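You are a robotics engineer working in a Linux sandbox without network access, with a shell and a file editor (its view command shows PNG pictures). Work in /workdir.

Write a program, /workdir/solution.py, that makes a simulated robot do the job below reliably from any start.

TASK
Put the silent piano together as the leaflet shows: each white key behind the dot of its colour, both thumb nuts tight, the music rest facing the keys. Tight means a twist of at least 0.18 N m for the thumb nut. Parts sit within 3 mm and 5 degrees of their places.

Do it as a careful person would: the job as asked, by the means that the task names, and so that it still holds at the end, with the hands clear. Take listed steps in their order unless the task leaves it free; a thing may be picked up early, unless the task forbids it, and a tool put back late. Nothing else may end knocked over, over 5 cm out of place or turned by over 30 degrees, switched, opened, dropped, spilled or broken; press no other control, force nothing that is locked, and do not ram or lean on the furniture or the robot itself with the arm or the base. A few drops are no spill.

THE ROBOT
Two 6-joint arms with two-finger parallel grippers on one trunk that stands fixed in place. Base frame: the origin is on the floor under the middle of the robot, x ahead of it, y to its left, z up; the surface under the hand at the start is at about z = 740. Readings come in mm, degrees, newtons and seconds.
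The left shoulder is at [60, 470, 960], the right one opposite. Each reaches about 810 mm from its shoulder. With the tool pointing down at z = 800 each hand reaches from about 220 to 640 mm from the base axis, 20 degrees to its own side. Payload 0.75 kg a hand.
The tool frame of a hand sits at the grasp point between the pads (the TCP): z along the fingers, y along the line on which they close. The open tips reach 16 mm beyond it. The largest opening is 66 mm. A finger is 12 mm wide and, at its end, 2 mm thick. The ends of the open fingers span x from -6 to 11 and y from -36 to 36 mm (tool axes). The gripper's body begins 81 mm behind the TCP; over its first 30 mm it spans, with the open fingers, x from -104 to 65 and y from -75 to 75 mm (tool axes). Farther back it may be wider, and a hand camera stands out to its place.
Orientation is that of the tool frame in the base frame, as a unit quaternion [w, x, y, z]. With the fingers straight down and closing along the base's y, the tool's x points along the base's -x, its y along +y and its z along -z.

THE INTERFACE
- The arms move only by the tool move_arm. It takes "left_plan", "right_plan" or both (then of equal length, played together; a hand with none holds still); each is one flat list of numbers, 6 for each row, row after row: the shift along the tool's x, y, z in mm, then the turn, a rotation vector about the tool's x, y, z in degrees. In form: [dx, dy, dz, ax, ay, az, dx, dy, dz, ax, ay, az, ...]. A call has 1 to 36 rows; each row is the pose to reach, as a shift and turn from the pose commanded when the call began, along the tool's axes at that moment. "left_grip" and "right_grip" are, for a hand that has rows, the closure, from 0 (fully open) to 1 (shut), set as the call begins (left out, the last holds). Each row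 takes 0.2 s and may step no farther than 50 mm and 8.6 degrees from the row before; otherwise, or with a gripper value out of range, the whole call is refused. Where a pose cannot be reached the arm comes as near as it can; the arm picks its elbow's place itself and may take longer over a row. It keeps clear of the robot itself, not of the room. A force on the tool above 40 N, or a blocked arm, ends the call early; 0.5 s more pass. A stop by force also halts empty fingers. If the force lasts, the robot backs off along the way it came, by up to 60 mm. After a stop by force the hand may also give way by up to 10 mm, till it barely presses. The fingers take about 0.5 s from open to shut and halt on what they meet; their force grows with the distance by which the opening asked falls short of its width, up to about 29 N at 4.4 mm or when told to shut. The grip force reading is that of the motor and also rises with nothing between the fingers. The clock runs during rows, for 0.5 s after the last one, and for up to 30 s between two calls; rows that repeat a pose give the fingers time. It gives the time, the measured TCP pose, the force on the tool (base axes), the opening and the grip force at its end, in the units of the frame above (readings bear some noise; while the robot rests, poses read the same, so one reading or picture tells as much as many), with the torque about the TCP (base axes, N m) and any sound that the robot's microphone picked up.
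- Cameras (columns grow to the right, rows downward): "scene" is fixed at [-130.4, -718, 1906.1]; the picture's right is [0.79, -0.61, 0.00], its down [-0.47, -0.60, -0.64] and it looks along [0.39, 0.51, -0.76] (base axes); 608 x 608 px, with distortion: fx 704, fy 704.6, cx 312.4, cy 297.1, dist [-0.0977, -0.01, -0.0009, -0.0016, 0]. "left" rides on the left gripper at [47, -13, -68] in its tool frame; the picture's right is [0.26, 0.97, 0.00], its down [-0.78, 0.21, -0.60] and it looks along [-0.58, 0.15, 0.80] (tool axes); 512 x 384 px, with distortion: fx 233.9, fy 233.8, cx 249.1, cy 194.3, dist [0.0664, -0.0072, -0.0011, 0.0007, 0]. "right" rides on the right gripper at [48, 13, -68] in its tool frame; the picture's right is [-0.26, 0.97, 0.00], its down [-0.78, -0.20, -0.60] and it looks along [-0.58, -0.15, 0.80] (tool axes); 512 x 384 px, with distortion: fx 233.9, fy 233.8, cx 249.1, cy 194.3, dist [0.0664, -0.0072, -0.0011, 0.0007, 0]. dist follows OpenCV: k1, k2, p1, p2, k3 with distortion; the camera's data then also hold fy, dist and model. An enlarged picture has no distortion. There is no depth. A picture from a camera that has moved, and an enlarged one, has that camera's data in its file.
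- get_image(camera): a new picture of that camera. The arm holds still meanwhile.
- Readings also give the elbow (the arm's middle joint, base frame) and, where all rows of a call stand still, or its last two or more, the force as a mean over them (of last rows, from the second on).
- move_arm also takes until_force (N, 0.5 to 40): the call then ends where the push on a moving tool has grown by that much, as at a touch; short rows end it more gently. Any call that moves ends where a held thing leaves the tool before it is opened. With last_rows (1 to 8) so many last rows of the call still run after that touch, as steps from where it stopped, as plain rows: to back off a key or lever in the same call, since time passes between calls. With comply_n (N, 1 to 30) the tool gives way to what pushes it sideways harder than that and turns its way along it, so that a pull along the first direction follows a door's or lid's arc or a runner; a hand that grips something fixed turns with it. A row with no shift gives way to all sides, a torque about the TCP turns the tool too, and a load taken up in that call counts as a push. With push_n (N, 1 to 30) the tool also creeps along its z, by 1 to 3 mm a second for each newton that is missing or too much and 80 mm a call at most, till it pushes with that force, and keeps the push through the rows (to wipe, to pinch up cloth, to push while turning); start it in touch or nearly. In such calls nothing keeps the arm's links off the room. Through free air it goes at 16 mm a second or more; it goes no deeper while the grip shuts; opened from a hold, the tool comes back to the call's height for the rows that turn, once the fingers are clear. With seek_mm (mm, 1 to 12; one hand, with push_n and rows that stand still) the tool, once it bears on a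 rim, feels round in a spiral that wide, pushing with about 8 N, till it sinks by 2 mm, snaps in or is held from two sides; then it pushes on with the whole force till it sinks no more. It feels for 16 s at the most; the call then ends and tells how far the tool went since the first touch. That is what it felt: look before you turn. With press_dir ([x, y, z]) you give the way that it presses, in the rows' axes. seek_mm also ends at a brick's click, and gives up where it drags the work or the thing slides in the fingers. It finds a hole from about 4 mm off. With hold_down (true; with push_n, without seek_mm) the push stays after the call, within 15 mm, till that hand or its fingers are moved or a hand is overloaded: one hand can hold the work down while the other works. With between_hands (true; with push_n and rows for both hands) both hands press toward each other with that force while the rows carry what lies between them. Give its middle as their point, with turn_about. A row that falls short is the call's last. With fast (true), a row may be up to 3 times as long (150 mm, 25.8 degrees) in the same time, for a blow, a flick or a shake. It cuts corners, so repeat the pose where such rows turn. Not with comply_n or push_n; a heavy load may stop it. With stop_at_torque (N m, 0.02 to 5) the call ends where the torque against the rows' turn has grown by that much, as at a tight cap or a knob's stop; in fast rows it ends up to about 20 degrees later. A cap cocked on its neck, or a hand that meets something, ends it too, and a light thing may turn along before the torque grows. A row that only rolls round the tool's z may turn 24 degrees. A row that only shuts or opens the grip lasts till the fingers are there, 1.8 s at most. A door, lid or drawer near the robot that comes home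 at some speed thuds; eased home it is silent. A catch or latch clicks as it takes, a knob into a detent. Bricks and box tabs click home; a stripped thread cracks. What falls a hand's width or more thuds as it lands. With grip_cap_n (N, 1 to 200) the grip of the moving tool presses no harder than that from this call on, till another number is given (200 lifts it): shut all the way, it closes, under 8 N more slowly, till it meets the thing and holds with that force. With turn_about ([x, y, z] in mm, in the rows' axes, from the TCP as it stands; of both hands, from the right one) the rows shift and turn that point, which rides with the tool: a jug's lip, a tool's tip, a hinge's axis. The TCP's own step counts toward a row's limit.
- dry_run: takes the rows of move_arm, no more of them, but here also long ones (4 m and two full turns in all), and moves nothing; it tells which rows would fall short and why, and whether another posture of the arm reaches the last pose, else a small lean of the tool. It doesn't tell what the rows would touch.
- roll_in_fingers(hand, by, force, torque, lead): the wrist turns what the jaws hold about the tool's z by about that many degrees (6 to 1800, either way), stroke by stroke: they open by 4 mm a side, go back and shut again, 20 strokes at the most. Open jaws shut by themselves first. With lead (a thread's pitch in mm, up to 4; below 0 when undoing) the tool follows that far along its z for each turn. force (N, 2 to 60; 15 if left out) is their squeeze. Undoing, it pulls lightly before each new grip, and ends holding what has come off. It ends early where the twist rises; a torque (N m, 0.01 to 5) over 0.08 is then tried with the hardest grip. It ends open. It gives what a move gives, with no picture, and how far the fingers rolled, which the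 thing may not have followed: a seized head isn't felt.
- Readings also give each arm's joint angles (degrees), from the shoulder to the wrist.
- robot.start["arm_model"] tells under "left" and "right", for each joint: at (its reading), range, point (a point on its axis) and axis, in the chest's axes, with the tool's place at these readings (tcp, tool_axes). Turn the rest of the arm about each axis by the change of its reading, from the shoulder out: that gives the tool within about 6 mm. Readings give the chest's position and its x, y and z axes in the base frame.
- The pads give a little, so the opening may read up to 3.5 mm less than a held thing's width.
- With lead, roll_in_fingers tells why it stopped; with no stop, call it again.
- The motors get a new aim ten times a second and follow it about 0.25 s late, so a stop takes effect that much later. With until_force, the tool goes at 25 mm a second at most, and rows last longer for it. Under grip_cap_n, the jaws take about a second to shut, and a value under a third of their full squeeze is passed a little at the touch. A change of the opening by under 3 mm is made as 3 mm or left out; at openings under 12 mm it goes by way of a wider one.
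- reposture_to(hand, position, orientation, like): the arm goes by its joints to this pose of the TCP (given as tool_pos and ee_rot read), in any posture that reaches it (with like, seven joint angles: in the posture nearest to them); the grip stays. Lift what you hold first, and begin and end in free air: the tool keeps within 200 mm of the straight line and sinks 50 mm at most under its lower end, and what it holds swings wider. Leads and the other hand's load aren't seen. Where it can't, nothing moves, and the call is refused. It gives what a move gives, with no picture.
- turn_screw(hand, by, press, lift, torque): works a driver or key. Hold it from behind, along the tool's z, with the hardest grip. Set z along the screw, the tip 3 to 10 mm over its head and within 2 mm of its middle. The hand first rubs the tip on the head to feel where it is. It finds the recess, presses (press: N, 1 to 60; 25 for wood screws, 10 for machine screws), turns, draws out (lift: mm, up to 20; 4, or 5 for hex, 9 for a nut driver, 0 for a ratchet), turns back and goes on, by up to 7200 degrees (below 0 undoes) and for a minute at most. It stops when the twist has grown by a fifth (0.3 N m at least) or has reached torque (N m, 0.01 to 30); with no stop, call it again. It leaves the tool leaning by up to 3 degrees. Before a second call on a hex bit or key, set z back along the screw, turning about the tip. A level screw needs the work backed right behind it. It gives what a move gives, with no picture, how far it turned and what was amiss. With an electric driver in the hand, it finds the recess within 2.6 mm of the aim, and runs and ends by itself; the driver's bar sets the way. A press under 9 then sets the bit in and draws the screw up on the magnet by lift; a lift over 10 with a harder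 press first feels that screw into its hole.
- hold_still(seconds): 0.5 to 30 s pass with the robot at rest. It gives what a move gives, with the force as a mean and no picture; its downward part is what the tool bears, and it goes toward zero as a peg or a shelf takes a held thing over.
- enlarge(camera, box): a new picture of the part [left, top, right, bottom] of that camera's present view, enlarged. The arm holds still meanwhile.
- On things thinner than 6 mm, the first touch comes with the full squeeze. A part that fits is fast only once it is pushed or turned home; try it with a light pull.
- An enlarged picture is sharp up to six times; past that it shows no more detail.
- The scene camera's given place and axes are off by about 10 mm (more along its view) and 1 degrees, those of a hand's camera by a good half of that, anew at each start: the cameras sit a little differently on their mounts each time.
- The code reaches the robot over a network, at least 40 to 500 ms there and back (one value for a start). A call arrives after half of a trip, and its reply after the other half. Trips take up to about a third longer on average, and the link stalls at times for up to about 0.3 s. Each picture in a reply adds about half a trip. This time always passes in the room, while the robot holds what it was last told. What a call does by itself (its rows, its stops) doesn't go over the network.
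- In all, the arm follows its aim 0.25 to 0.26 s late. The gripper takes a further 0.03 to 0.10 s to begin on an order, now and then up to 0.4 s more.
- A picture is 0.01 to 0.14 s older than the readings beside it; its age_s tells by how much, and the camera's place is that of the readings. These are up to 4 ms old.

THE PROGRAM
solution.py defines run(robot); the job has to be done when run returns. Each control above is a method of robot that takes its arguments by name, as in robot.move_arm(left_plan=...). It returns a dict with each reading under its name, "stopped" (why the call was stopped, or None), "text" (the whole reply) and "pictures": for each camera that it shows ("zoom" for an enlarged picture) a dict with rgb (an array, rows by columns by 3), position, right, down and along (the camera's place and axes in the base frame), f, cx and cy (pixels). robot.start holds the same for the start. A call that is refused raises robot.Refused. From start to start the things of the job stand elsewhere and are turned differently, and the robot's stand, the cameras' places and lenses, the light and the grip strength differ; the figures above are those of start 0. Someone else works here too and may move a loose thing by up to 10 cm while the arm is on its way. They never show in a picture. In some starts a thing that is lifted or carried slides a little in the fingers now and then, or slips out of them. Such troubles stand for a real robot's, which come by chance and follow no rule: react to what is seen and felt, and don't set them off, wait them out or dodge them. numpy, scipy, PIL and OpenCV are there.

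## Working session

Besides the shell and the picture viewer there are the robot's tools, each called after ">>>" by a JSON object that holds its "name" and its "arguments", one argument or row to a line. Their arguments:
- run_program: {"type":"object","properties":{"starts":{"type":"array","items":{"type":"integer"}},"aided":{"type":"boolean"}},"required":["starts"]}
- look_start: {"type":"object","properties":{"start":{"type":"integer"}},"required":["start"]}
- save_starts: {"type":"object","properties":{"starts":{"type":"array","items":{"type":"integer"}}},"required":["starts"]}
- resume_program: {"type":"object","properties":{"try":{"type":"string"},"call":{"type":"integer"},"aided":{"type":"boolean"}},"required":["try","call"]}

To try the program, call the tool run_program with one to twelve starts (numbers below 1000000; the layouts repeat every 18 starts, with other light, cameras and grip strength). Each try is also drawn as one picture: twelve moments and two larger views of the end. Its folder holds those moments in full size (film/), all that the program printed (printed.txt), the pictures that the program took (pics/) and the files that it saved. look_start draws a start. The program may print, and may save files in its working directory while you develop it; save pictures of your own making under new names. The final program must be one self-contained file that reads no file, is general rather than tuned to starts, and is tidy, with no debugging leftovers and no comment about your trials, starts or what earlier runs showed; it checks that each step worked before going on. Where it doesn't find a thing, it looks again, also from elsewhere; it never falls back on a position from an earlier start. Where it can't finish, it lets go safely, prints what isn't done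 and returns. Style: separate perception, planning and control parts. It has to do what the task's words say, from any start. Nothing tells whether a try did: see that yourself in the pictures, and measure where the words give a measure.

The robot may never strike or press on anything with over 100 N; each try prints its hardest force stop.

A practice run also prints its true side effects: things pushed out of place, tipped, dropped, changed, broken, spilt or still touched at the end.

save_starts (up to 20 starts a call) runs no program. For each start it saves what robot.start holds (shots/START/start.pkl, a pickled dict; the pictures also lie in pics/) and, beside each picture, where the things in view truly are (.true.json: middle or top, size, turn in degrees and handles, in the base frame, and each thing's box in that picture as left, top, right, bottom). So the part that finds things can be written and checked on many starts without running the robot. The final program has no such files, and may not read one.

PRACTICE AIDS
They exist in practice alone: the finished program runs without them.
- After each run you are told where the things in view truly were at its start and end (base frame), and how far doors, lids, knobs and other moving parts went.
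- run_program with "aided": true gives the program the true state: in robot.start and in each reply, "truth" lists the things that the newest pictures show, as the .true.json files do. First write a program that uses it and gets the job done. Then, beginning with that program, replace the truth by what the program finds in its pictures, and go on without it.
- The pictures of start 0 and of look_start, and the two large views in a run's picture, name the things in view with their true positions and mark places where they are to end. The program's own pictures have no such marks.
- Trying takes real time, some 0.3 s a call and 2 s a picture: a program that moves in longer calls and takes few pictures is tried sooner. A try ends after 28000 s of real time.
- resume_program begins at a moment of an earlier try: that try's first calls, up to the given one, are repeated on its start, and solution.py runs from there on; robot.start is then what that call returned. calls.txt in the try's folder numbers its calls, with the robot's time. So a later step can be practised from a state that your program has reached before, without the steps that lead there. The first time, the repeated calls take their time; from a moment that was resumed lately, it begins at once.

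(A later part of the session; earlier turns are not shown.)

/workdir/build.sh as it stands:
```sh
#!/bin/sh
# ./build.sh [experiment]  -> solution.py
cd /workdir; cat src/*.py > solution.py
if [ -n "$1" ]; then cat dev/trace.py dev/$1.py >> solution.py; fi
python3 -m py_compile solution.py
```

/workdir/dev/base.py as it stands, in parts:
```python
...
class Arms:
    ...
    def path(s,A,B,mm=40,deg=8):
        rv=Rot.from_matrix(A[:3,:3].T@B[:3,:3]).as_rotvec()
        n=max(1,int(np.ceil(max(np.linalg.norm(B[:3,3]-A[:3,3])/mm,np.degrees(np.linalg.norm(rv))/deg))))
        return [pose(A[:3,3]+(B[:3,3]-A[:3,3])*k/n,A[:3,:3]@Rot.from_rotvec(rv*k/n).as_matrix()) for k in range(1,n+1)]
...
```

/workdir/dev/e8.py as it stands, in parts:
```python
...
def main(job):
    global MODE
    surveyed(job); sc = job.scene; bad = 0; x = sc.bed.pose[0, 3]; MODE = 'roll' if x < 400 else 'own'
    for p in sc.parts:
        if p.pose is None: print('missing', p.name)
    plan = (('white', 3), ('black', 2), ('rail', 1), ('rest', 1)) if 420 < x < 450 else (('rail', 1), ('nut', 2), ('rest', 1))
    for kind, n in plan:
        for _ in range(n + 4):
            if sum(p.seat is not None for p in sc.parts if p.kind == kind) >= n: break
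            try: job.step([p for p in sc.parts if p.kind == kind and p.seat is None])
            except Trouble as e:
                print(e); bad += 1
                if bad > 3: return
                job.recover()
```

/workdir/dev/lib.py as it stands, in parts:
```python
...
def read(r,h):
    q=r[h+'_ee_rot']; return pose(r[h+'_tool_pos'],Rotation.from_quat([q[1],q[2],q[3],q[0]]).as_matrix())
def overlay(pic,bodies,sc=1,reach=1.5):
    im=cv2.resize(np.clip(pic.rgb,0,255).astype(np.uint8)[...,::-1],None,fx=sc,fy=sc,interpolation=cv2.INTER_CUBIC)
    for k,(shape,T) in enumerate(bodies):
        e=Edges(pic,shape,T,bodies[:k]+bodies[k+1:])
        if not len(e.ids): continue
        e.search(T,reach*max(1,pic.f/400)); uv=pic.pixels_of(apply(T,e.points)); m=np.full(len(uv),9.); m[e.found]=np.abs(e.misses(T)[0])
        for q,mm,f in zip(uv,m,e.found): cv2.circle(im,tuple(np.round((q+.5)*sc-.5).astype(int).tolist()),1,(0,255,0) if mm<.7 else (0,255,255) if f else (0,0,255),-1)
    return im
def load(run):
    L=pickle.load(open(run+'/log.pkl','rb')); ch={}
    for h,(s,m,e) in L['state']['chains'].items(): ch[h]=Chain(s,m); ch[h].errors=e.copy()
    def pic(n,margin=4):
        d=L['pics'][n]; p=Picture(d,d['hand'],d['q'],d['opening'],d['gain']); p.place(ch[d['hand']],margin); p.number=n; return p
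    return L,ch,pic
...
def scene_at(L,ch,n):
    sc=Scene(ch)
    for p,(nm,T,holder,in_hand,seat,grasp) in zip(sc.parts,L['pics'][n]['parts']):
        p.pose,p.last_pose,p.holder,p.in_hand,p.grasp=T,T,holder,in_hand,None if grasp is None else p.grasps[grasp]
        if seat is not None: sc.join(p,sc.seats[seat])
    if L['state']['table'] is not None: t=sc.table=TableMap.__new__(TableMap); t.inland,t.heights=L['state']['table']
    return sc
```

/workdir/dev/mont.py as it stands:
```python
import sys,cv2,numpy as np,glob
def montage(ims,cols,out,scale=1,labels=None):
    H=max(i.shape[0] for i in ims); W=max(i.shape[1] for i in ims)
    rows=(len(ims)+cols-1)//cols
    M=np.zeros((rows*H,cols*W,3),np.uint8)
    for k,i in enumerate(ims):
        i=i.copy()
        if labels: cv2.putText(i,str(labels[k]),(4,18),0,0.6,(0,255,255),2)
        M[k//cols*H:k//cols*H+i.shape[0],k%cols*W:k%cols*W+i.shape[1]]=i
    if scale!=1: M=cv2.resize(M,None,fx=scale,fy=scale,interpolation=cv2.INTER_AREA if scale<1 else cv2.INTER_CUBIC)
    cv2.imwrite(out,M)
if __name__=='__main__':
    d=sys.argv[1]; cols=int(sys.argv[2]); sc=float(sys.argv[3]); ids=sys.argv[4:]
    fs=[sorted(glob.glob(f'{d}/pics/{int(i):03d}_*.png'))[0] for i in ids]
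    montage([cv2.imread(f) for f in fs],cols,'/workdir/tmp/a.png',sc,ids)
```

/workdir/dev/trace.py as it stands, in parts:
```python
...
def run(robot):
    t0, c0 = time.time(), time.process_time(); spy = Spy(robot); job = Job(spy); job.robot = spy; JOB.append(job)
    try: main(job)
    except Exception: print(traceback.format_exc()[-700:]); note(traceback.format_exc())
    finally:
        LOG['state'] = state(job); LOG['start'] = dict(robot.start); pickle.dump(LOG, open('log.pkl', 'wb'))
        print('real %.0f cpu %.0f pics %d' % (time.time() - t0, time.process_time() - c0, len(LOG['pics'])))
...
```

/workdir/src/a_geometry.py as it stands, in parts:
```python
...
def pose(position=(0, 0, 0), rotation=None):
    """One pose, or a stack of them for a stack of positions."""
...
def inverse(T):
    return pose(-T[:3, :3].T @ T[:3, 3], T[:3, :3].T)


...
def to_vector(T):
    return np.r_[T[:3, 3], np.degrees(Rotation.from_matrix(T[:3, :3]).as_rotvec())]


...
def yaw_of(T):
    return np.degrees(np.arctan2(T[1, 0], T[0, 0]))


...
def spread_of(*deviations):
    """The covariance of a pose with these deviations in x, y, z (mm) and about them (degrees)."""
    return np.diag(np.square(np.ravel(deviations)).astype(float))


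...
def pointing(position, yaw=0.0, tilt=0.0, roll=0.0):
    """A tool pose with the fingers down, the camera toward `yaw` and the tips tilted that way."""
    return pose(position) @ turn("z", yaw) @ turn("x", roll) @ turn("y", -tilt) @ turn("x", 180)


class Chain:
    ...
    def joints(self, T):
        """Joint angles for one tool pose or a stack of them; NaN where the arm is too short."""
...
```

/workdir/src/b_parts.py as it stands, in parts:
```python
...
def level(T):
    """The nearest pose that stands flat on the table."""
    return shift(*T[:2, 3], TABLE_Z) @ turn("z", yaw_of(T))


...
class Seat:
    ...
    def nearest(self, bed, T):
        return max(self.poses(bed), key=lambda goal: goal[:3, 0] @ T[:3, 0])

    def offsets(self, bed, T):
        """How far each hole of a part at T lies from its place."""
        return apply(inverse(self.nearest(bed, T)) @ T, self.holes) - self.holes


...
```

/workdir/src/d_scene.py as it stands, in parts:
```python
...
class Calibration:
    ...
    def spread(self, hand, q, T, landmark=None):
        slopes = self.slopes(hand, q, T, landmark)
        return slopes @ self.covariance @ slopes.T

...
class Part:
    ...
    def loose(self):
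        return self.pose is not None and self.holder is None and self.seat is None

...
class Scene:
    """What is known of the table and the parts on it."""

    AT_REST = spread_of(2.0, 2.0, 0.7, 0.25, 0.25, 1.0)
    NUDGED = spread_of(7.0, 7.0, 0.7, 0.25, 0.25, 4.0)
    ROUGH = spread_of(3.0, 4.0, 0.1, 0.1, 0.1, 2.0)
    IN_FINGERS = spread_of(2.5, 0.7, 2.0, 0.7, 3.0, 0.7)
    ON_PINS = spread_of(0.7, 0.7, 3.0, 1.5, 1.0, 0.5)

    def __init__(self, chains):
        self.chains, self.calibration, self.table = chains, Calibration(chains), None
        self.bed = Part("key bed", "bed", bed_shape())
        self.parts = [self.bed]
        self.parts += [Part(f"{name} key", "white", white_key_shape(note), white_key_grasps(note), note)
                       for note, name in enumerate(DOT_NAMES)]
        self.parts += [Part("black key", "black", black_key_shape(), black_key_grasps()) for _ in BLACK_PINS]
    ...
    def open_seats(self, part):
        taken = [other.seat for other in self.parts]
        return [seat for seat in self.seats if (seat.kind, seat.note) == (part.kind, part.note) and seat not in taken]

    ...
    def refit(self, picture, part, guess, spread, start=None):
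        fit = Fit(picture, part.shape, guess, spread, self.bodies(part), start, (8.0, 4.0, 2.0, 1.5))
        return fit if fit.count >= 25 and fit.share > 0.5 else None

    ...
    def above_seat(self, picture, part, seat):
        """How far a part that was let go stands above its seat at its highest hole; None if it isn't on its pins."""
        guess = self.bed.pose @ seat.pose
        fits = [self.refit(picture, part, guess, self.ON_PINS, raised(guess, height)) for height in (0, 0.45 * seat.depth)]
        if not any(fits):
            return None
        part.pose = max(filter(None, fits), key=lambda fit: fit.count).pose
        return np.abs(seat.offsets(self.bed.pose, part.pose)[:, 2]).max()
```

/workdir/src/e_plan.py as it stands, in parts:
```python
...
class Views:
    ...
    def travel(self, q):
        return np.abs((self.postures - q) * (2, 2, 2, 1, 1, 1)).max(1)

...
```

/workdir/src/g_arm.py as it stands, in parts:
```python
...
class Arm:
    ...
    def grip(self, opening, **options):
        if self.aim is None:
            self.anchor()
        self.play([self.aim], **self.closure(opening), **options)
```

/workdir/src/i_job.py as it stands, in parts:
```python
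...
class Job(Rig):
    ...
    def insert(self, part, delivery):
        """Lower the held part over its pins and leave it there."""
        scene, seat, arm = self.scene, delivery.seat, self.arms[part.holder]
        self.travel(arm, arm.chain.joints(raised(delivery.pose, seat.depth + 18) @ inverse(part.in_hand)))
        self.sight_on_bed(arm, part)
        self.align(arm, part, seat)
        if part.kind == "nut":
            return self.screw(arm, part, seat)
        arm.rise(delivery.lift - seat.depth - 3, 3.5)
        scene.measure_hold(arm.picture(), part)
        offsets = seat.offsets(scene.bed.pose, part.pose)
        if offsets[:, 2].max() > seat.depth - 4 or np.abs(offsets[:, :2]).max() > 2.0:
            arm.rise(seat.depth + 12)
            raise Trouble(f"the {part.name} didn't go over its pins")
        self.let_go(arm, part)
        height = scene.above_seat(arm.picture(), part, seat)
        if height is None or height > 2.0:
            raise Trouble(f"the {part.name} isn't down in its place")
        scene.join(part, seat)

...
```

View /workdir/runs/011_start3/film.png

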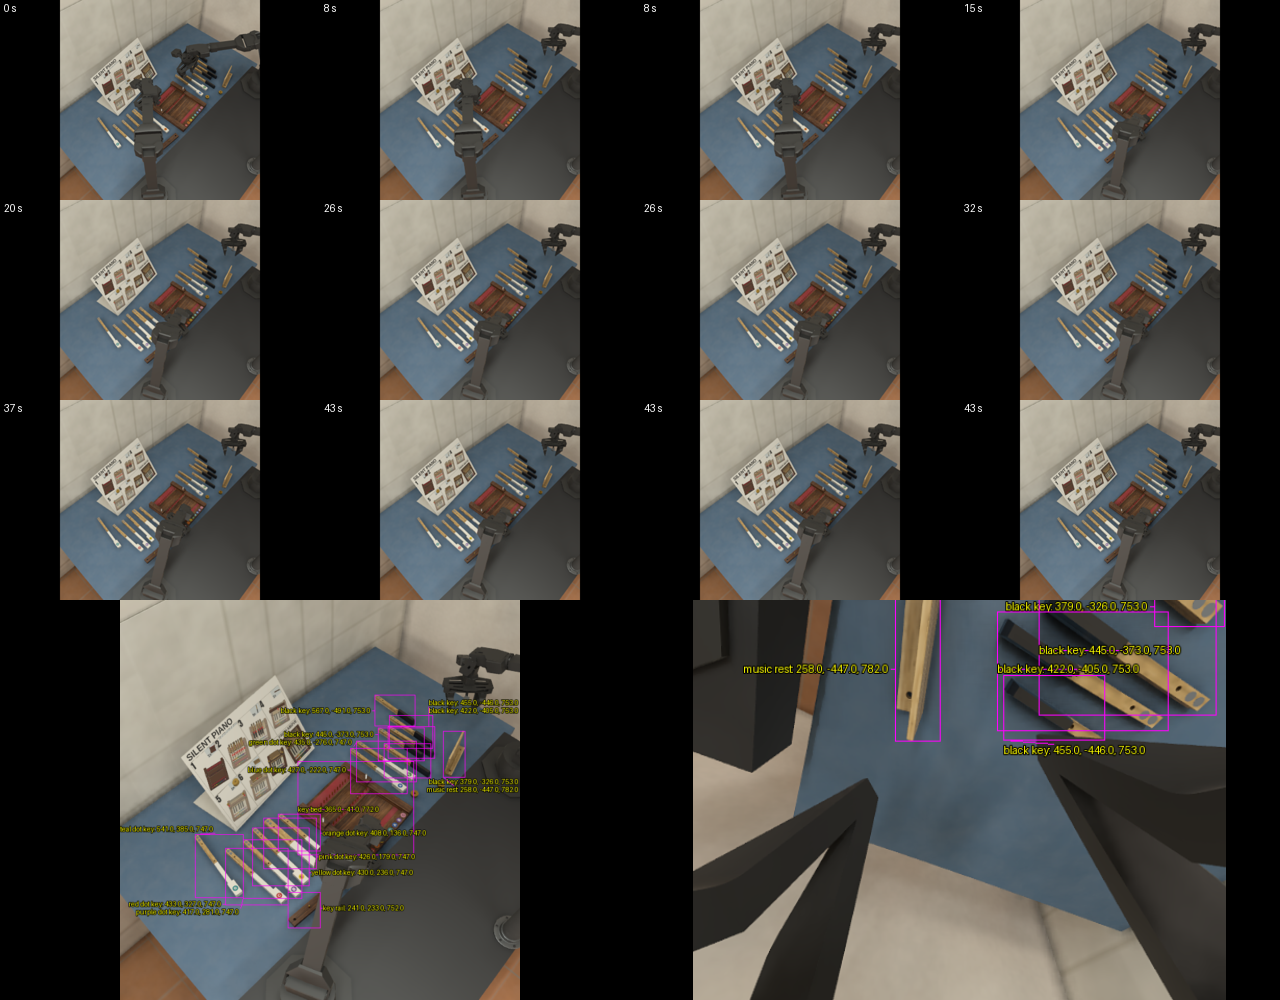

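```bash
cd /workdir; grep -h above_seat runs/01[01]_*/notes.txt | cut -c1-160; grep -l above_seat runs/01[01]_*/notes.txt; cat > tmp/a2.py <<'E'
exec(open('/workdir/dev/lib.py').read())
import re
for f in sorted(glob.glob('runs/01[01]_*/notes.txt')):
    t=open(f).read(); run=os.path.dirname(f)
    ns=[int(m) for m in re.findall(r'above_seat pic (\d+)',t)]
    if not ns: continue
    L,ch,pic=load(run)
    for n in ns:
        sc=scene_at(L,ch,n); p=pic(n)
        part,seat=min(((q,s) for q in sc.parts[1:] if q.loose() for s in sc.open_seats(q)),key=lambda x:np.abs(x[1].offsets(sc.bed.pose,x[0].pose)).max())
        out=[]
        part.pose=seat.nearest(sc.bed.pose,part.pose); old=sc.bed.pose
        fb=sc.refit(p,sc.bed,level(old),sc.AT_REST); bed=fb.pose
        for lat in (0.7,0.3,0.15):
            g=seat.nearest(bed,part.pose)
            fit=sc.refit(p,part,g,spread_of(lat,lat,3,1.5,.5,lat/2))
            out.append('%s sd%.1f'%(seat.offsets(bed,fit.pose)[:,2],np.sqrt(fit.spread[2,2])) if fit else None)
        print(run[5:],n,part.name,'bed',to_vector(inverse(old)@bed),fb.count,out,fit and fit.count)
E
python3 tmp/a2.py
```

```text
[92 252]   above_seat pic 32 0.4380611354701789 [0.57 0.07 0.21 0.25 0.07 0.44] n110 s0.97 d0.33 -
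[82 207]   above_seat pic 30 0.5255552727225873 [-0.47  0.34  0.26 -0.13  0.33  0.53] n103 s0.97 d0.30 n103 s0.97 d0.30
[64 187]   above_seat pic 21 0.29777223300328687 [-0.35 -0.61  0.12 -0.19 -0.61  0.3 ] n83 s0.89 d0.34 n83 s0.89 d0.34
[79 214]   above_seat pic 27 1.2405458509408387 [0.54 0.17 0.62 0.51 0.17 1.24] n85 s0.94 d0.34 -
[84 225]   above_seat pic 30 0.41785610381839433 [ 0.17 -0.59  0.42 -0.07 -0.59  0.34] n90 s0.96 d0.35 n90 s0.96 d0.35
[102 258]   above_seat pic 36 0.1390172759674897 [ 0.17 -0.12 -0.14 -0.02 -0.12 -0.13] n71 s1.00 d0.38 n71 s1.00 d0.38
[121 297]   above_seat pic 42 0.6167503306363968 [ 0.21 -0.01  0.28 -0.01 -0.01  0.62] n33 s0.82 d0.66 n33 s0.82 d0.66
[24 46]   above_seat pic 7 0.7651231825109042 [0.13 0.44 0.29 0.08 0.44 0.77] n228 s0.96 d0.24 n213 s0.61 d0.25
[68 127]   above_seat pic 20 0.13993798487081222 [-0.09 -0.01 -0.14 -0.06 -0.01 -0.13] n157 s0.98 d0.28 n157 s0.98 d0.28
[90 168]   above_seat pic 27 4.73283833153801 [-0.05  0.25  2.84 -0.33  0.22  4.73] n256 s0.94 d0.24 n265 s0.95 d0.24
[24 44]   above_seat pic 7 2.0780872419545076 [-0.14 -0.42  2.08 -0.14 -0.72  1.97] n41 s0.71 d0.58 n38 s0.66 d0.58
runs/010_start0/notes.txt
runs/010_start3/notes.txt
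runs/010_start7/notes.txt
runs/010_start9/notes.txt
runs/011_start0/notes.txt
runs/011_start9/notes.txt
010_start0 32 teal key bed [-0.62 -0.    0.26  0.19  0.13  0.05] 530 ['[0.12 0.26] sd0.9', '[-0.09 -0.08] sd0.9', '[-0.31 -0.49] sd0.8'] 226
010_start3 30 orange key bed [ 0.53 -0.42 -0.08  0.04 -0.06 -0.19] 233 ['[0.46 0.81] sd0.9', '[-0.13 -0.14] sd0.8', '[-0.53 -0.75] sd0.7'] 198
010_start7 21 orange key bed [ 0.21 -0.41 -0.36  0.1  -0.   -0.12] 174 ['[0.09 0.19] sd1.2', '[-0.06 -0.17] sd1.0', '[-0.24 -0.7 ] sd0.8'] 148
010_start7 27 yellow key bed [ 0.44 -0.3  -0.8  -0.11 -0.19  0.  ] 268 ['[1.04 1.61] sd1.3', '[1.19 1.9 ] sd1.0', '[1.67 2.72] sd0.9'] 162
010_start9 30 blue key bed [-0.47 -0.25 -0.36  0.02 -0.03  0.33] 195 ['[-0.05 -0.1 ] sd1.0', '[-0.06 -0.17] sd0.9', '[-0.23 -0.7 ] sd0.8'] 179
010_start9 36 green key bed [-0.38  0.06 -0.18  0.02 -0.11  0.04] 614 ['[ 0.01 -0.  ] sd1.1', '[0.34 0.54] sd1.0', '[0.34 0.53] sd0.8'] 141
010_start9 42 black key bed [-0.21  0.07 -0.54  0.08  0.    0.04] 600 ['[0.57 1.17] sd1.0', '[0.6  1.43] sd0.9', '[0.55 1.4 ] sd0.8'] 79
011_start0 7 teal key bed [-0.08  0.22 -0.23  0.12 -0.    0.16] 344 ['[0.57 0.96] sd1.0', '[0.59 0.99] sd0.9', '[0.69 1.22] sd0.8'] 226
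011_start0 20 blue key bed [-0.04  0.05 -0.25 -0.08  0.07 -0.05] 292 ['[0.18 0.31] sd1.0', '[0.32 0.52] sd0.9', '[0.48 0.78] sd0.8'] 157
011_start0 27 orange key bed [ 0.02 -0.19 -0.35  0.02 -0.   -0.05] 529 ['[3.1  4.95] sd0.9', '[2.32 3.73] sd0.9', '[1.16 1.91] sd0.8'] 262
011_start9 7 key rail bed [-0.13 -0.39 -0.18  0.07 -0.06  0.  ] 249 ['[1.72 1.77] sd1.8', '[2.37 2.43] sd1.2', '[2.65 2.67] sd1.0'] 44
```

```bash
cd /workdir; cat tmp/v4.py; sed -n '/INSERT orange/,/TROUBLE/p' runs/011_start0/notes.txt | cut -c1-200 | head -20; cat > tmp/a3.py <<'E'
exec(open('/workdir/dev/lib.py').read())
ims=[]
for run,n in (('runs/011_start0',27),('runs/011_start9',7)):
    L,ch,pic=load(run); sc=scene_at(L,ch,n); p=pic(n)
    part,seat=min(((q,s) for q in sc.parts[1:] if q.loose() for s in sc.open_seats(q)),key=lambda x:np.abs(x[1].offsets(sc.bed.pose,x[0].pose)).max())
    g=seat.nearest(sc.bed.pose,part.pose)
    ims.append(overlay(p,[(part.shape,g),(sc.bed.shape,sc.bed.pose)],2,3))
cv2.imwrite('tmp/v.png',np.vstack(ims))
E
python3 tmp/a3.py
```

```text
exec(open('/workdir/dev/lib.py').read())
ims=[]
for a in sys.argv[1:]:
    run,n=a.split(':'); n=int(n); L,ch,pic=load('runs/'+run); sc=scene_at(L,ch,n); p=pic(n); P=sc.held()
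    if P:
        try: sc.measure_hold(p,P)
        except Trouble as e: print(a,e); P.pose=ch[P.holder].tool(p.q)@P.in_hand
    im=overlay(p,sc.bodies(),1.4); cs,_=cv2.findContours(cv2.resize(p.blind.astype(np.uint8),None,fx=1.4,fy=1.4),cv2.RETR_LIST,cv2.CHAIN_APPROX_SIMPLE); cv2.drawContours(im,cs,-1,(255,0,255),1); ims.append(im)
if len(ims)%2: ims.append(ims[0]*0)
cv2.imwrite('tmp/v.png',np.vstack([np.hstack(ims[i:i+2]) for i in range(0,len(ims),2)]))
[76 145] INSERT orange key [-58.78  20.    23.5 ] lift 0.0 q [-52.  39.  90.  26.  43. 107.]
[78 148]   hold pic 23 [-0.03  0.03  0.22  0.12 -0.05  0.06] n191 s0.97 d0.18
[78 148]   confirm key bed pic 23 [ 0.13 -0.46  0.38  0.09 -0.08 -0.15] n446 s0.88 d0.08
[78 148]   offsets [-1.46 -2.23 31.69 -1.54 -2.23 31.41]
[79 151]   ease [-2.15 -1.35 -0.1  -0.09  0.03 -0.18] dq [-0.27 -0.09  0.19 -0.02 -0.12 -0.12] [ 1  1  1  1 -1 -1]
[80 153]   ease [-0.82 -0.74 -1.93  0.25  0.42 -0.12] dq [-0.05  0.39 -0.4  -0.43  0.36  0.47] [ 1  1  1  1 -1 -1]
[81 155]   ease [-0.95  0.37 -0.45 -0.04  0.08  0.07] dq [-0.03 -0.08  0.23 -0.05 -0.1  -0.12] [ 1  1  1  1 -1 -1]
[82 158]   ease [-0.75  0.85 -1.37 -0.08  0.28  0.02] dq [ 0.1   0.    0.24 -0.31 -0.21  0.2 ] [ 1  1  1  1 -1 -1]
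[83 158]   hold pic 24 [-0.09  0.17  0.69  0.84  0.05  0.13] n193 s0.96 d0.18
[83 158]   confirm key bed pic 24 [-0.04  0.16  0.    0.03  0.02  0.07] n399 s0.84 d0.08
[83 158]   offsets [-0.96 -0.65 20.13 -1.07 -0.65 20.81]
[84 161]   ease [ 0.19  0.1  -0.99  0.08 -0.19 -0.03] dq [-0.05  0.11  0.07  0.36 -0.16 -0.31] [ 1  1  1  1 -1 -1]
[85 161]   hold pic 25 [-0.03  0.01  0.1   0.05  0.05  0.02] n190 s0.97 d0.18
[85 161]   confirm key bed pic 25 [-0.11 -0.06 -0.05 -0.03  0.02 -0.03] n412 s0.84 d0.08
[85 161]   offsets [-0.04  0.29 20.24 -0.07  0.29 20.6 ]
[87 164]   hold pic 26 [-0.03  0.24  0.47  1.15  0.01  0.14] n176 s0.96 d0.19
[88 166]   grip 20.4 -> 20.4
[90 168]   above_seat pic 27 4.73283833153801 [-0.05  0.25  2.84 -0.33  0.22  4.73] n256 s0.94 d0.24 n265 s0.95 d0.24
[90 168] TROUBLE in insert the orange key isn't down in its place
```

View /workdir/tmp/v.png

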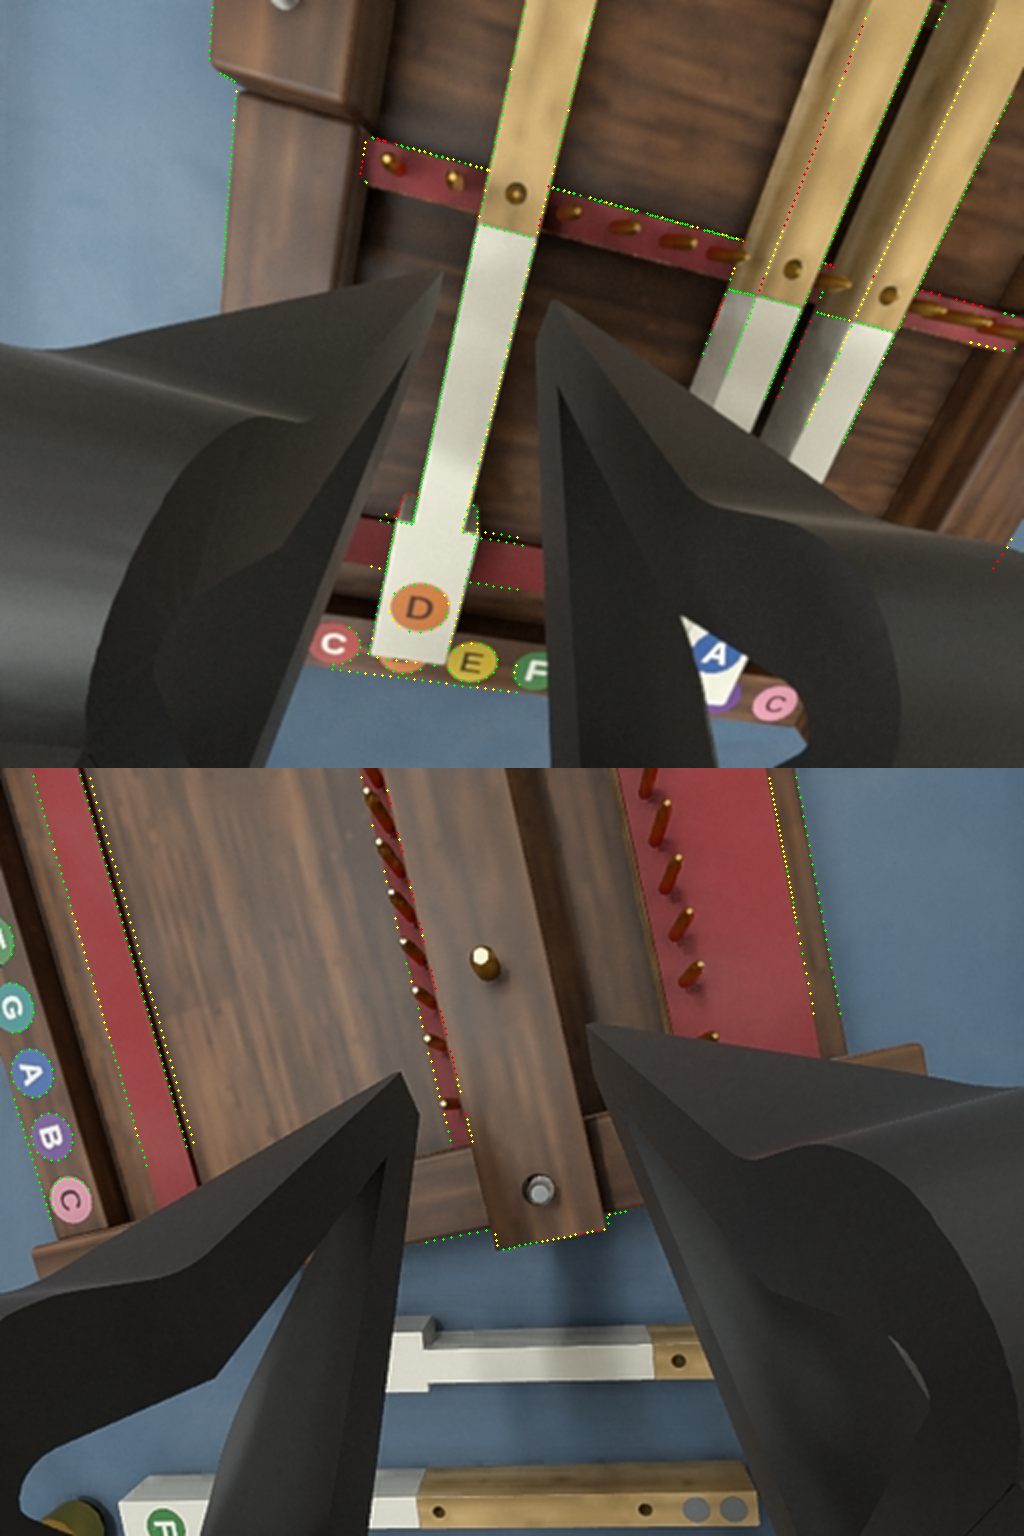

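```bash
cd /workdir; python3 - <<'E'
import re
s=open('src/d_scene.py').read()
s=s.replace("ON_PINS = spread_of(0.7, 0.7, 3.0, 1.5, 1.0, 0.5)","ON_PINS = spread_of(0.3, 0.3, 3.0, 1.5, 0.5, 0.15)")
s=s.replace("        guess = self.bed.pose @ seat.pose\n        fits","        guess = seat.nearest(self.bed.pose, part.pose)\n        fits")
open('src/d_scene.py','w').write(s)
s=open('src/i_job.py').read()
s=s.replace("height > 2.0:","height > 6.0:")
open('src/i_job.py','w').write(s)
s=open('dev/e8.py').read()
s=s.replace("    for p in sc.parts:\n        if p.pose is None","""    if abs(sc.bed.pose[1, 3] + 41) < 8 and x < 380: bodymap(job)
    for p in sc.parts:
        if p.pose is None""")
s+='''
def bodymap(job):
    arm = job.arms['left']; job.travel(arm, arm.chain.joints(pointing((260, 200, 880), 0))); out = []
    for opening in (41,):
        arm.grip(opening)
        for y in (150, 330):
          for x in (200, 220, 240, 260, 280, 310):
            for yaw in (0, 45, 90, 135, 180, -45, -90):
                for tilt in (-20, 0, 30):
                    if y == 330 and (tilt or yaw % 90): continue
                    zs = np.arange(850, 745, -7.0)
                    rows = [float(v) for z in zs for v in to_vector(inverse(arm.aim) @ pointing((x, y, z), yaw, tilt))]
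                    try: t = job.robot.r.dry_run(left_plan=rows)['text']
                    except Exception as e: t = 'REFUSED ' + str(e)
                    out.append((opening, x, y, yaw, tilt, t))
    pickle.dump(out, open('body.pkl', 'wb'))
    rail = job.scene.parts[14]
    for g in rail.grasps:
        if g.tilt > -5 and abs(yaw_of(g.hold)) < 90: rail.failures['left', g] += 5
'''
open('dev/e8.py','w').write(s)
E
./build.sh e8; python3 - <<'E'
import pickle,glob
for f in glob.glob('/workdir/cache/*.pkl'): print(f,pickle.load(open(f,'rb'))['parts'][0][1][:2,3])
E
```

```text
/workdir/cache/214.1_1159.8_1824.9.pkl [537.95705184  53.00260518]
/workdir/cache/-197.6_-737.3_1871.2.pkl [ 529.70775074 -146.90271578]
/workdir/cache/-127.2_573.8_1977.4.pkl [362.87993135 -45.08197465]
/workdir/cache/-130.4_-718.0_1906.1.pkl [435.6453456   54.36468694]
```

>>> {"name": "run_program", "arguments": {
  "starts": [0,3,7,9]
}}

```text
start 0: the program ran to its end; ended at 169 s after 92 calls; force stops 0; side effects: kb key1 is still touched; kb key1 does not stay where it was left; picture: runs/012_start0/film.png
truly, at the start (base frame, mm): key bed middle [433.0, 51.0, 772.0], turned -84.0 degrees; red dot key middle [433.0, 425.0, 747.0], turned -89.0 degrees; black key middle [450.0, -223.0, 753.0], turned -89.0 degrees; orange dot key middle [418.0, 217.0, 747.0], turned -90.0 degrees; black key middle [537.0, -269.0, 753.0], turned -90.0 degrees; yellow dot key middle [418.0, 327.0, 747.0], turned -90.0 degrees; green dot key middle [460.0, -166.0, 747.0], turned -90.0 degrees; black key middle [459.0, -314.0, 753.0], turned -93.0 degrees; teal dot key middle [488.0, 553.0, 747.0], turned -123.0 degrees; black key middle [442.0, -347.0, 753.0], turned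 -90.0 degrees; blue dot key middle [438.0, -119.0, 747.0], turned -93.0 degrees; black key middle [472.0, -431.0, 753.0], turned -108.0 degrees; purple dot key middle [459.0, 374.0, 747.0], turned -89.0 degrees; pink dot key middle [469.0, 272.0, 747.0], turned -86.0 degrees; key rail middle [228.0, 420.0, 752.0], turned 82.0 degrees; music rest middle [284.0, -289.0, 782.0], turned -117.0 degrees
truly, at the end (base frame, mm): key bed middle [433.0, 52.0, 772.0], turned -84.0 degrees; red dot key middle [433.0, 425.0, 747.0], turned -89.0 degrees; black key middle [468.0, 5.0, 811.0], turned -85.0 degrees; orange dot key middle [436.0, 110.0, 771.0], turned -84.0 degrees; black key middle [537.0, -269.0, 753.0], turned -90.0 degrees; yellow dot key middle [418.0, 327.0, 747.0], turned -90.0 degrees; green dot key middle [460.0, -166.0, 747.0], turned -90.0 degrees; black key middle [459.0, -314.0, 753.0], turned -93.0 degrees; teal dot key middle [443.0, 40.0, 771.0], turned -84.0 degrees; black key middle [442.0, -347.0, 753.0], turned -90.0 degrees; blue dot key middle [445.0, 18.0, 771.0], turned -84.0 degrees; black key middle [472.0, -431.0, 753.0], turned -108.0 degrees; purple dot key middle [459.0, 374.0, 747.0], turned -89.0 degrees; pink dot key middle [469.0, 272.0, 747.0], turned -86.0 degrees; key rail middle [228.0, 420.0, 752.0], turned 82.0 degrees; music rest middle [284.0, -289.0, 782.0], turned -117.0 degrees
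the blue key didn't go over its pins
the blue key didn't go over its pins
the black key doesn't show in the fingers
the black key doesn't show in the fingers
real 559 cpu 12 pics 30

start 3: the program ran to its end; ended at 100 s after 188 calls; force stops 0; side effects: none; picture: runs/012_start3/film.png
truly, at the start (base frame, mm): key bed middle [365.0, -41.0, 772.0], turned -86.0 degrees; red dot key middle [433.0, 327.0, 747.0], turned -88.0 degrees; black key middle [379.0, -326.0, 753.0], turned -89.0 degrees; orange dot key middle [408.0, 136.0, 747.0], turned -90.0 degrees; black key middle [445.0, -373.0, 753.0], turned -89.0 degrees; yellow dot key middle [430.0, 236.0, 747.0], turned -91.0 degrees; green dot key middle [435.0, -276.0, 747.0], turned -88.0 degrees; black key middle [422.0, -405.0, 753.0], turned -88.0 degrees; teal dot key middle [541.0, 385.0, 747.0], turned -97.0 degrees; black key middle [455.0, -446.0, 753.0], turned -91.0 degrees; blue dot key middle [427.0, -222.0, 747.0], turned -91.0 degrees; black key middle [567.0, -491.0, 753.0], turned -94.0 degrees; purple dot key middle [417.0, 281.0, 747.0], turned -90.0 degrees; pink dot key middle [426.0, 179.0, 747.0], turned -90.0 degrees; key rail middle [241.0, 233.0, 752.0], turned -94.0 degrees; music rest middle [258.0, -447.0, 782.0], turned -75.0 degrees
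truly, at the end (base frame, mm): key bed middle [365.0, -41.0, 772.0], turned -86.0 degrees; red dot key middle [433.0, 327.0, 747.0], turned -88.0 degrees; black key middle [379.0, -326.0, 753.0], turned -89.0 degrees; orange dot key middle [408.0, 136.0, 747.0], turned -90.0 degrees; black key middle [445.0, -373.0, 753.0], turned -89.0 degrees; yellow dot key middle [430.0, 236.0, 747.0], turned -91.0 degrees; green dot key middle [435.0, -276.0, 747.0], turned -88.0 degrees; black key middle [422.0, -405.0, 753.0], turned -88.0 degrees; teal dot key middle [541.0, 385.0, 747.0], turned -97.0 degrees; black key middle [455.0, -446.0, 753.0], turned -91.0 degrees; blue dot key middle [427.0, -222.0, 747.0], turned -91.0 degrees; black key middle [567.0, -491.0, 753.0], turned -94.0 degrees; purple dot key middle [417.0, 281.0, 747.0], turned -90.0 degrees; pink dot key middle [426.0, 179.0, 747.0], turned -90.0 degrees; key rail middle [239.0, 234.0, 752.0], turned -94.0 degrees; music rest middle [258.0, -447.0, 782.0], turned -75.0 degrees
the fingers didn't get down beside the key rail
the left arm was stopped in row 3 (left hand): the held thing left the tool; the commanded pose is now the measured one
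the fingers didn't get down beside the key rail
the fingers didn't get down beside the key rail
real 297 cpu 6 pics 7

start 7: the program ran to its end; ended at 94 s after 54 calls; force stops 0; side effects: kb nut1 is still touched; kb nut1 does not stay where it was left; picture: runs/012_start7/film.png
truly, at the start (base frame, mm): key bed middle [533.0, 51.0, 772.0], turned -87.0 degrees; red dot key middle [453.0, 428.0, 747.0], turned -92.0 degrees; black key middle [543.0, -227.0, 753.0], turned -93.0 degrees; orange dot key middle [507.0, 213.0, 747.0], turned -90.0 degrees; black key middle [583.0, -268.0, 753.0], turned -91.0 degrees; yellow dot key middle [534.0, 310.0, 747.0], turned -94.0 degrees; green dot key middle [518.0, -175.0, 747.0], turned -90.0 degrees; black key middle [565.0, -306.0, 753.0], turned -86.0 degrees; teal dot key middle [484.0, 579.0, 747.0], turned 145.0 degrees; black key middle [542.0, -347.0, 753.0], turned -90.0 degrees; blue dot key middle [567.0, -119.0, 747.0], turned -89.0 degrees; black key middle [572.0, -415.0, 753.0], turned -101.0 degrees; purple dot key middle [524.0, 372.0, 747.0], turned -85.0 degrees; pink dot key middle [569.0, 259.0, 747.0], turned -89.0 degrees; key rail middle [353.0, 219.0, 752.0], turned -89.0 degrees; music rest middle [395.0, -277.0, 782.0], turned -80.0 degrees
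truly, at the end (base frame, mm): key bed middle [533.0, 51.0, 772.0], turned -87.0 degrees; red dot key middle [453.0, 428.0, 747.0], turned -92.0 degrees; black key middle [543.0, -227.0, 753.0], turned -93.0 degrees; orange dot key middle [507.0, 213.0, 747.0], turned -90.0 degrees; black key middle [583.0, -268.0, 753.0], turned -91.0 degrees; yellow dot key middle [534.0, 310.0, 747.0], turned -94.0 degrees; green dot key middle [518.0, -175.0, 747.0], turned -90.0 degrees; black key middle [565.0, -306.0, 753.0], turned -86.0 degrees; teal dot key middle [484.0, 579.0, 747.0], turned 145.0 degrees; black key middle [542.0, -347.0, 753.0], turned -90.0 degrees; blue dot key middle [567.0, -119.0, 747.0], turned -89.0 degrees; black key middle [572.0, -415.0, 753.0], turned -101.0 degrees; purple dot key middle [524.0, 372.0, 747.0], turned -85.0 degrees; pink dot key middle [569.0, 259.0, 747.0], turned -89.0 degrees; key rail middle [576.0, 53.0, 796.0], turned -87.0 degrees; music rest middle [395.0, -277.0, 782.0], turned -80.0 degrees
the thumb nut doesn't show in the fingers
the thumb nut doesn't show in the fingers
the thumb nut doesn't show in the fingers
the thumb nut doesn't show in the fingers
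real 303 cpu 4 pics 16

start 9: the program ran to its end; ended at 166 s after 88 calls; force stops 0; side effects: kb rail is still touched; picture: runs/012_start9/film.png
truly, at the start (base frame, mm): key bed middle [532.0, -149.0, 772.0], turned -87.0 degrees; red dot key middle [514.0, 240.0, 747.0], turned -90.0 degrees; black key middle [552.0, -424.0, 753.0], turned -92.0 degrees; orange dot key middle [444.0, 32.0, 747.0], turned -84.0 degrees; black key middle [536.0, -464.0, 753.0], turned -90.0 degrees; yellow dot key middle [517.0, 128.0, 747.0], turned -90.0 degrees; green dot key middle [509.0, -380.0, 747.0], turned -93.0 degrees; black key middle [531.0, -513.0, 753.0], turned -87.0 degrees; teal dot key middle [509.0, 325.0, 747.0], turned -67.0 degrees; black key middle [519.0, -561.0, 753.0], turned -90.0 degrees; blue dot key middle [602.0, -324.0, 747.0], turned -95.0 degrees; black key middle [446.0, -613.0, 753.0], turned -98.0 degrees; purple dot key middle [563.0, 169.0, 747.0], turned -90.0 degrees; pink dot key middle [560.0, 86.0, 747.0], turned -89.0 degrees; key rail middle [343.0, 198.0, 752.0], turned -86.0 degrees; music rest middle [355.0, -489.0, 782.0], turned -95.0 degrees
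truly, at the end (base frame, mm): key bed middle [530.0, -152.0, 772.0], turned -88.0 degrees; red dot key middle [514.0, 240.0, 747.0], turned -90.0 degrees; black key middle [552.0, -424.0, 753.0], turned -92.0 degrees; orange dot key middle [444.0, 32.0, 747.0], turned -84.0 degrees; black key middle [536.0, -464.0, 753.0], turned -90.0 degrees; yellow dot key middle [517.0, 128.0, 747.0], turned -90.0 degrees; green dot key middle [509.0, -380.0, 747.0], turned -93.0 degrees; black key middle [531.0, -513.0, 753.0], turned -87.0 degrees; teal dot key middle [509.0, 325.0, 747.0], turned -67.0 degrees; black key middle [519.0, -561.0, 753.0], turned -90.0 degrees; blue dot key middle [602.0, -324.0, 747.0], turned -95.0 degrees; black key middle [446.0, -613.0, 753.0], turned -98.0 degrees; purple dot key middle [563.0, 169.0, 747.0], turned -90.0 degrees; pink dot key middle [560.0, 86.0, 747.0], turned -89.0 degrees; key rail middle [564.0, -152.0, 807.0], turned -84.0 degrees; music rest middle [355.0, -489.0, 782.0], turned -95.0 degrees
the key rail doesn't come over its pins
the key rail doesn't come over its pins
the key rail doesn't come over its pins
the key rail doesn't come over its pins
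real 668 cpu 6 pics 20
```

```bash
cd /workdir; sed -n '/FETCH blue/,$p' runs/012_start0/notes.txt | grep -v '  ease' | cut -c1-170 | head -90
```

```text
[24 46] FETCH blue key right 0,-20/22 yaw90 cost 0.2 at [ 453.47 -117.6 ] 
[28 62]   confirm blue key pic 8 [ 0.67  0.11 -0.17  0.04  0.    0.01] n187 s0.97 d0.14
[31 69]   grip 0.0 -> 11.4
[33 70]   hold pic 9 [-0.11  0.31 -0.75 -0.36 -0.03  0.6 ] n187 s0.97 d0.22
[33 70] INSERT blue key [36.93 20.   23.5 ] lift 0.0 q [  59.   56.   55.  -22.   59. -119.]
[35 74]   hold pic 10 [-0.03  0.03 -0.09 -0.09 -0.04  0.05] n168 s0.98 d0.22
[35 74]   confirm key bed pic 10 [ 0.54  0.84 -0.45 -0.25  0.16  0.04] n291 s0.80 d0.11
[35 74]   offsets [ 2.29 -3.39 31.6   2.4  -3.39 31.34]
[38 79]   hold pic 11 [-0.02 -0.02 -0.09 -0.06 -0.05  0.07] n176 s0.99 d0.21
[38 79]   confirm key bed pic 11 [-0.31  0.03  0.74 -0.04 -0.06  0.02] n288 s0.75 d0.09
[38 79]   offsets [-0.08  0.   20.57  0.04  0.   20.71]
[40 82]   hold pic 12 [ 0.27  0.33  0.87  2.48 -0.11 -0.85] n165 s0.97 d0.22
[41 84] TROUBLE in insert the blue key didn't go over its pins
[42 85]   grip 0.0 -> 11.4
[43 86] INSERT blue key [36.93 20.   23.5 ] lift 0.0 q [  58.   57.   52.  -18.   61. -123.]
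[45 88]   hold pic 13 [-0.15 -0.03  0.26 -0.04 -0.13  0.44] n173 s0.95 d0.22
[45 88]   confirm key bed pic 13 [ 0.4  -0.03 -0.24  0.23 -0.1  -0.04] n248 s0.86 d0.09
[45 88]   offsets [-1.   -0.12 35.94 -1.93 -0.13 35.8 ]
[47 90]   hold pic 14 [ 0.03  0.    0.05 -0.01 -0.15  0.07] n181 s0.97 d0.22
[47 90]   confirm key bed pic 14 [-0.12 -0.05 -0.38 -0.07  0.08  0.03] n233 s0.81 d0.09
[47 90]   offsets [-0.34  0.56 23.2  -0.35  0.56 23.18]
[49 93]   hold pic 15 [ 0.26  0.3   1.14  2.68 -0.06 -0.64] n163 s0.95 d0.23
[50 96] TROUBLE in insert the blue key didn't go over its pins
[51 96]   grip 0.0 -> 11.4
[52 98] INSERT blue key [36.93 20.   23.5 ] lift 0.0 q [  57.   58.   50.  -15.   63. -126.]
[54 100]   hold pic 16 [-0.17  0.02  0.32 -0.09 -0.11  0.55] n169 s0.93 d0.23
[54 100]   confirm key bed pic 16 [-0.22 -0.05 -0.07 -0.01  0.06 -0.  ] n296 s0.85 d0.09
[54 100]   offsets [ 0.    0.27 38.26 -0.51  0.27 38.4 ]
[57 105]   hold pic 17 [-0.01  0.01  0.05 -0.01 -0.14  0.13] n179 s0.98 d0.22
[57 105]   confirm key bed pic 17 [-0.11  0.05  0.23  0.02 -0.03 -0.02] n305 s0.85 d0.08
[57 105]   offsets [ 0.44  0.46 20.44  0.23  0.46 20.3 ]
[59 108]   hold pic 18 [-0.09 -0.12 -0.52 -0.29 -0.01  0.09] n126 s0.98 d0.25
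[60 110]   grip 19.7 -> 19.5
[62 112]   above_seat pic 19 0.7133362479905827 [-0.1  -0.09 -0.71 -0.11 -0.09 -0.57] n146 s0.99 d0.19 n146 s0.99 d0.19
[62 112] FETCH orange key left 0,-20/22 yaw90 cost 0.3 at [430.78 219.86] 
[65 122]   confirm orange key pic 20 [-0.17 -0.23 -0.03  0.2  -0.02 -0.02] n270 s0.95 d0.15
[67 127]   grip 0.0 -> 12.6
[69 128]   hold pic 21 [-0.07 -0.33  0.57  0.45  0.05  0.06] n173 s0.97 d0.25
[69 128] INSERT orange key [-58.78  20.    23.5 ] lift 0.0 q [-52.  38.  91.  28.  42. 105.]
[71 132]   hold pic 22 [-0.21  0.13  1.37  0.71 -0.1   0.09] n189 s0.97 d0.19
[71 132]   confirm key bed pic 22 [-0.08 -0.57  0.19  0.05 -0.07 -0.01] n474 s0.84 d0.08
[71 132]   offsets [-2.54 -1.04 34.76 -2.58 -1.04 35.12]
[74 137]   hold pic 23 [ 0.    0.04  0.31  0.16 -0.02 -0.04] n185 s0.97 d0.19
[74 137]   confirm key bed pic 23 [ 0.18  0.04 -0.04 -0.    0.05  0.02] n414 s0.76 d0.07
[74 137]   offsets [-0.5   0.07 21.56 -0.63  0.06 21.81]
[76 140]   hold pic 24 [ 0.07  0.23  0.35  1.12 -0.02 -0.09] n165 s0.96 d0.21
[77 142]   grip 20.4 -> 20.4
[79 144]   above_seat pic 25 4.807977939385569 [0.07 0.25 2.94 0.12 0.22 4.81] n255 s0.95 d0.17 n240 s0.61 d0.18
[79 144] FETCH black key right 0,-24/12 yaw90 cost 0.3 at [ 441.   -220.21] 
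[82 153]   confirm black key pic 26 [ 0.64  0.15 -0.11  0.01  0.04  0.07] n101 s0.99 d0.22
[84 157]   grip 0.0 -> 11.4
[86 159]   hold pic 27 [ 0.26  1.01  0.47  0.62  0.19 -0.09] n82 s0.73 d0.29
[86 159] INSERT black key [50.36 20.   23.5 ] lift 7.5 q [  55.   58.   49.  -11.   68. -129.]
[88 164] TROUBLE in measure_hold the black key doesn't show in the fingers
[89 165]   grip 0.0 -> 11.4
[90 167] INSERT black key [50.36 20.   23.5 ] lift 7.5 q [  55.   58.   49.  -11.   68. -129.]
[92 168] TROUBLE in measure_hold the black key doesn't show in the fingers
```

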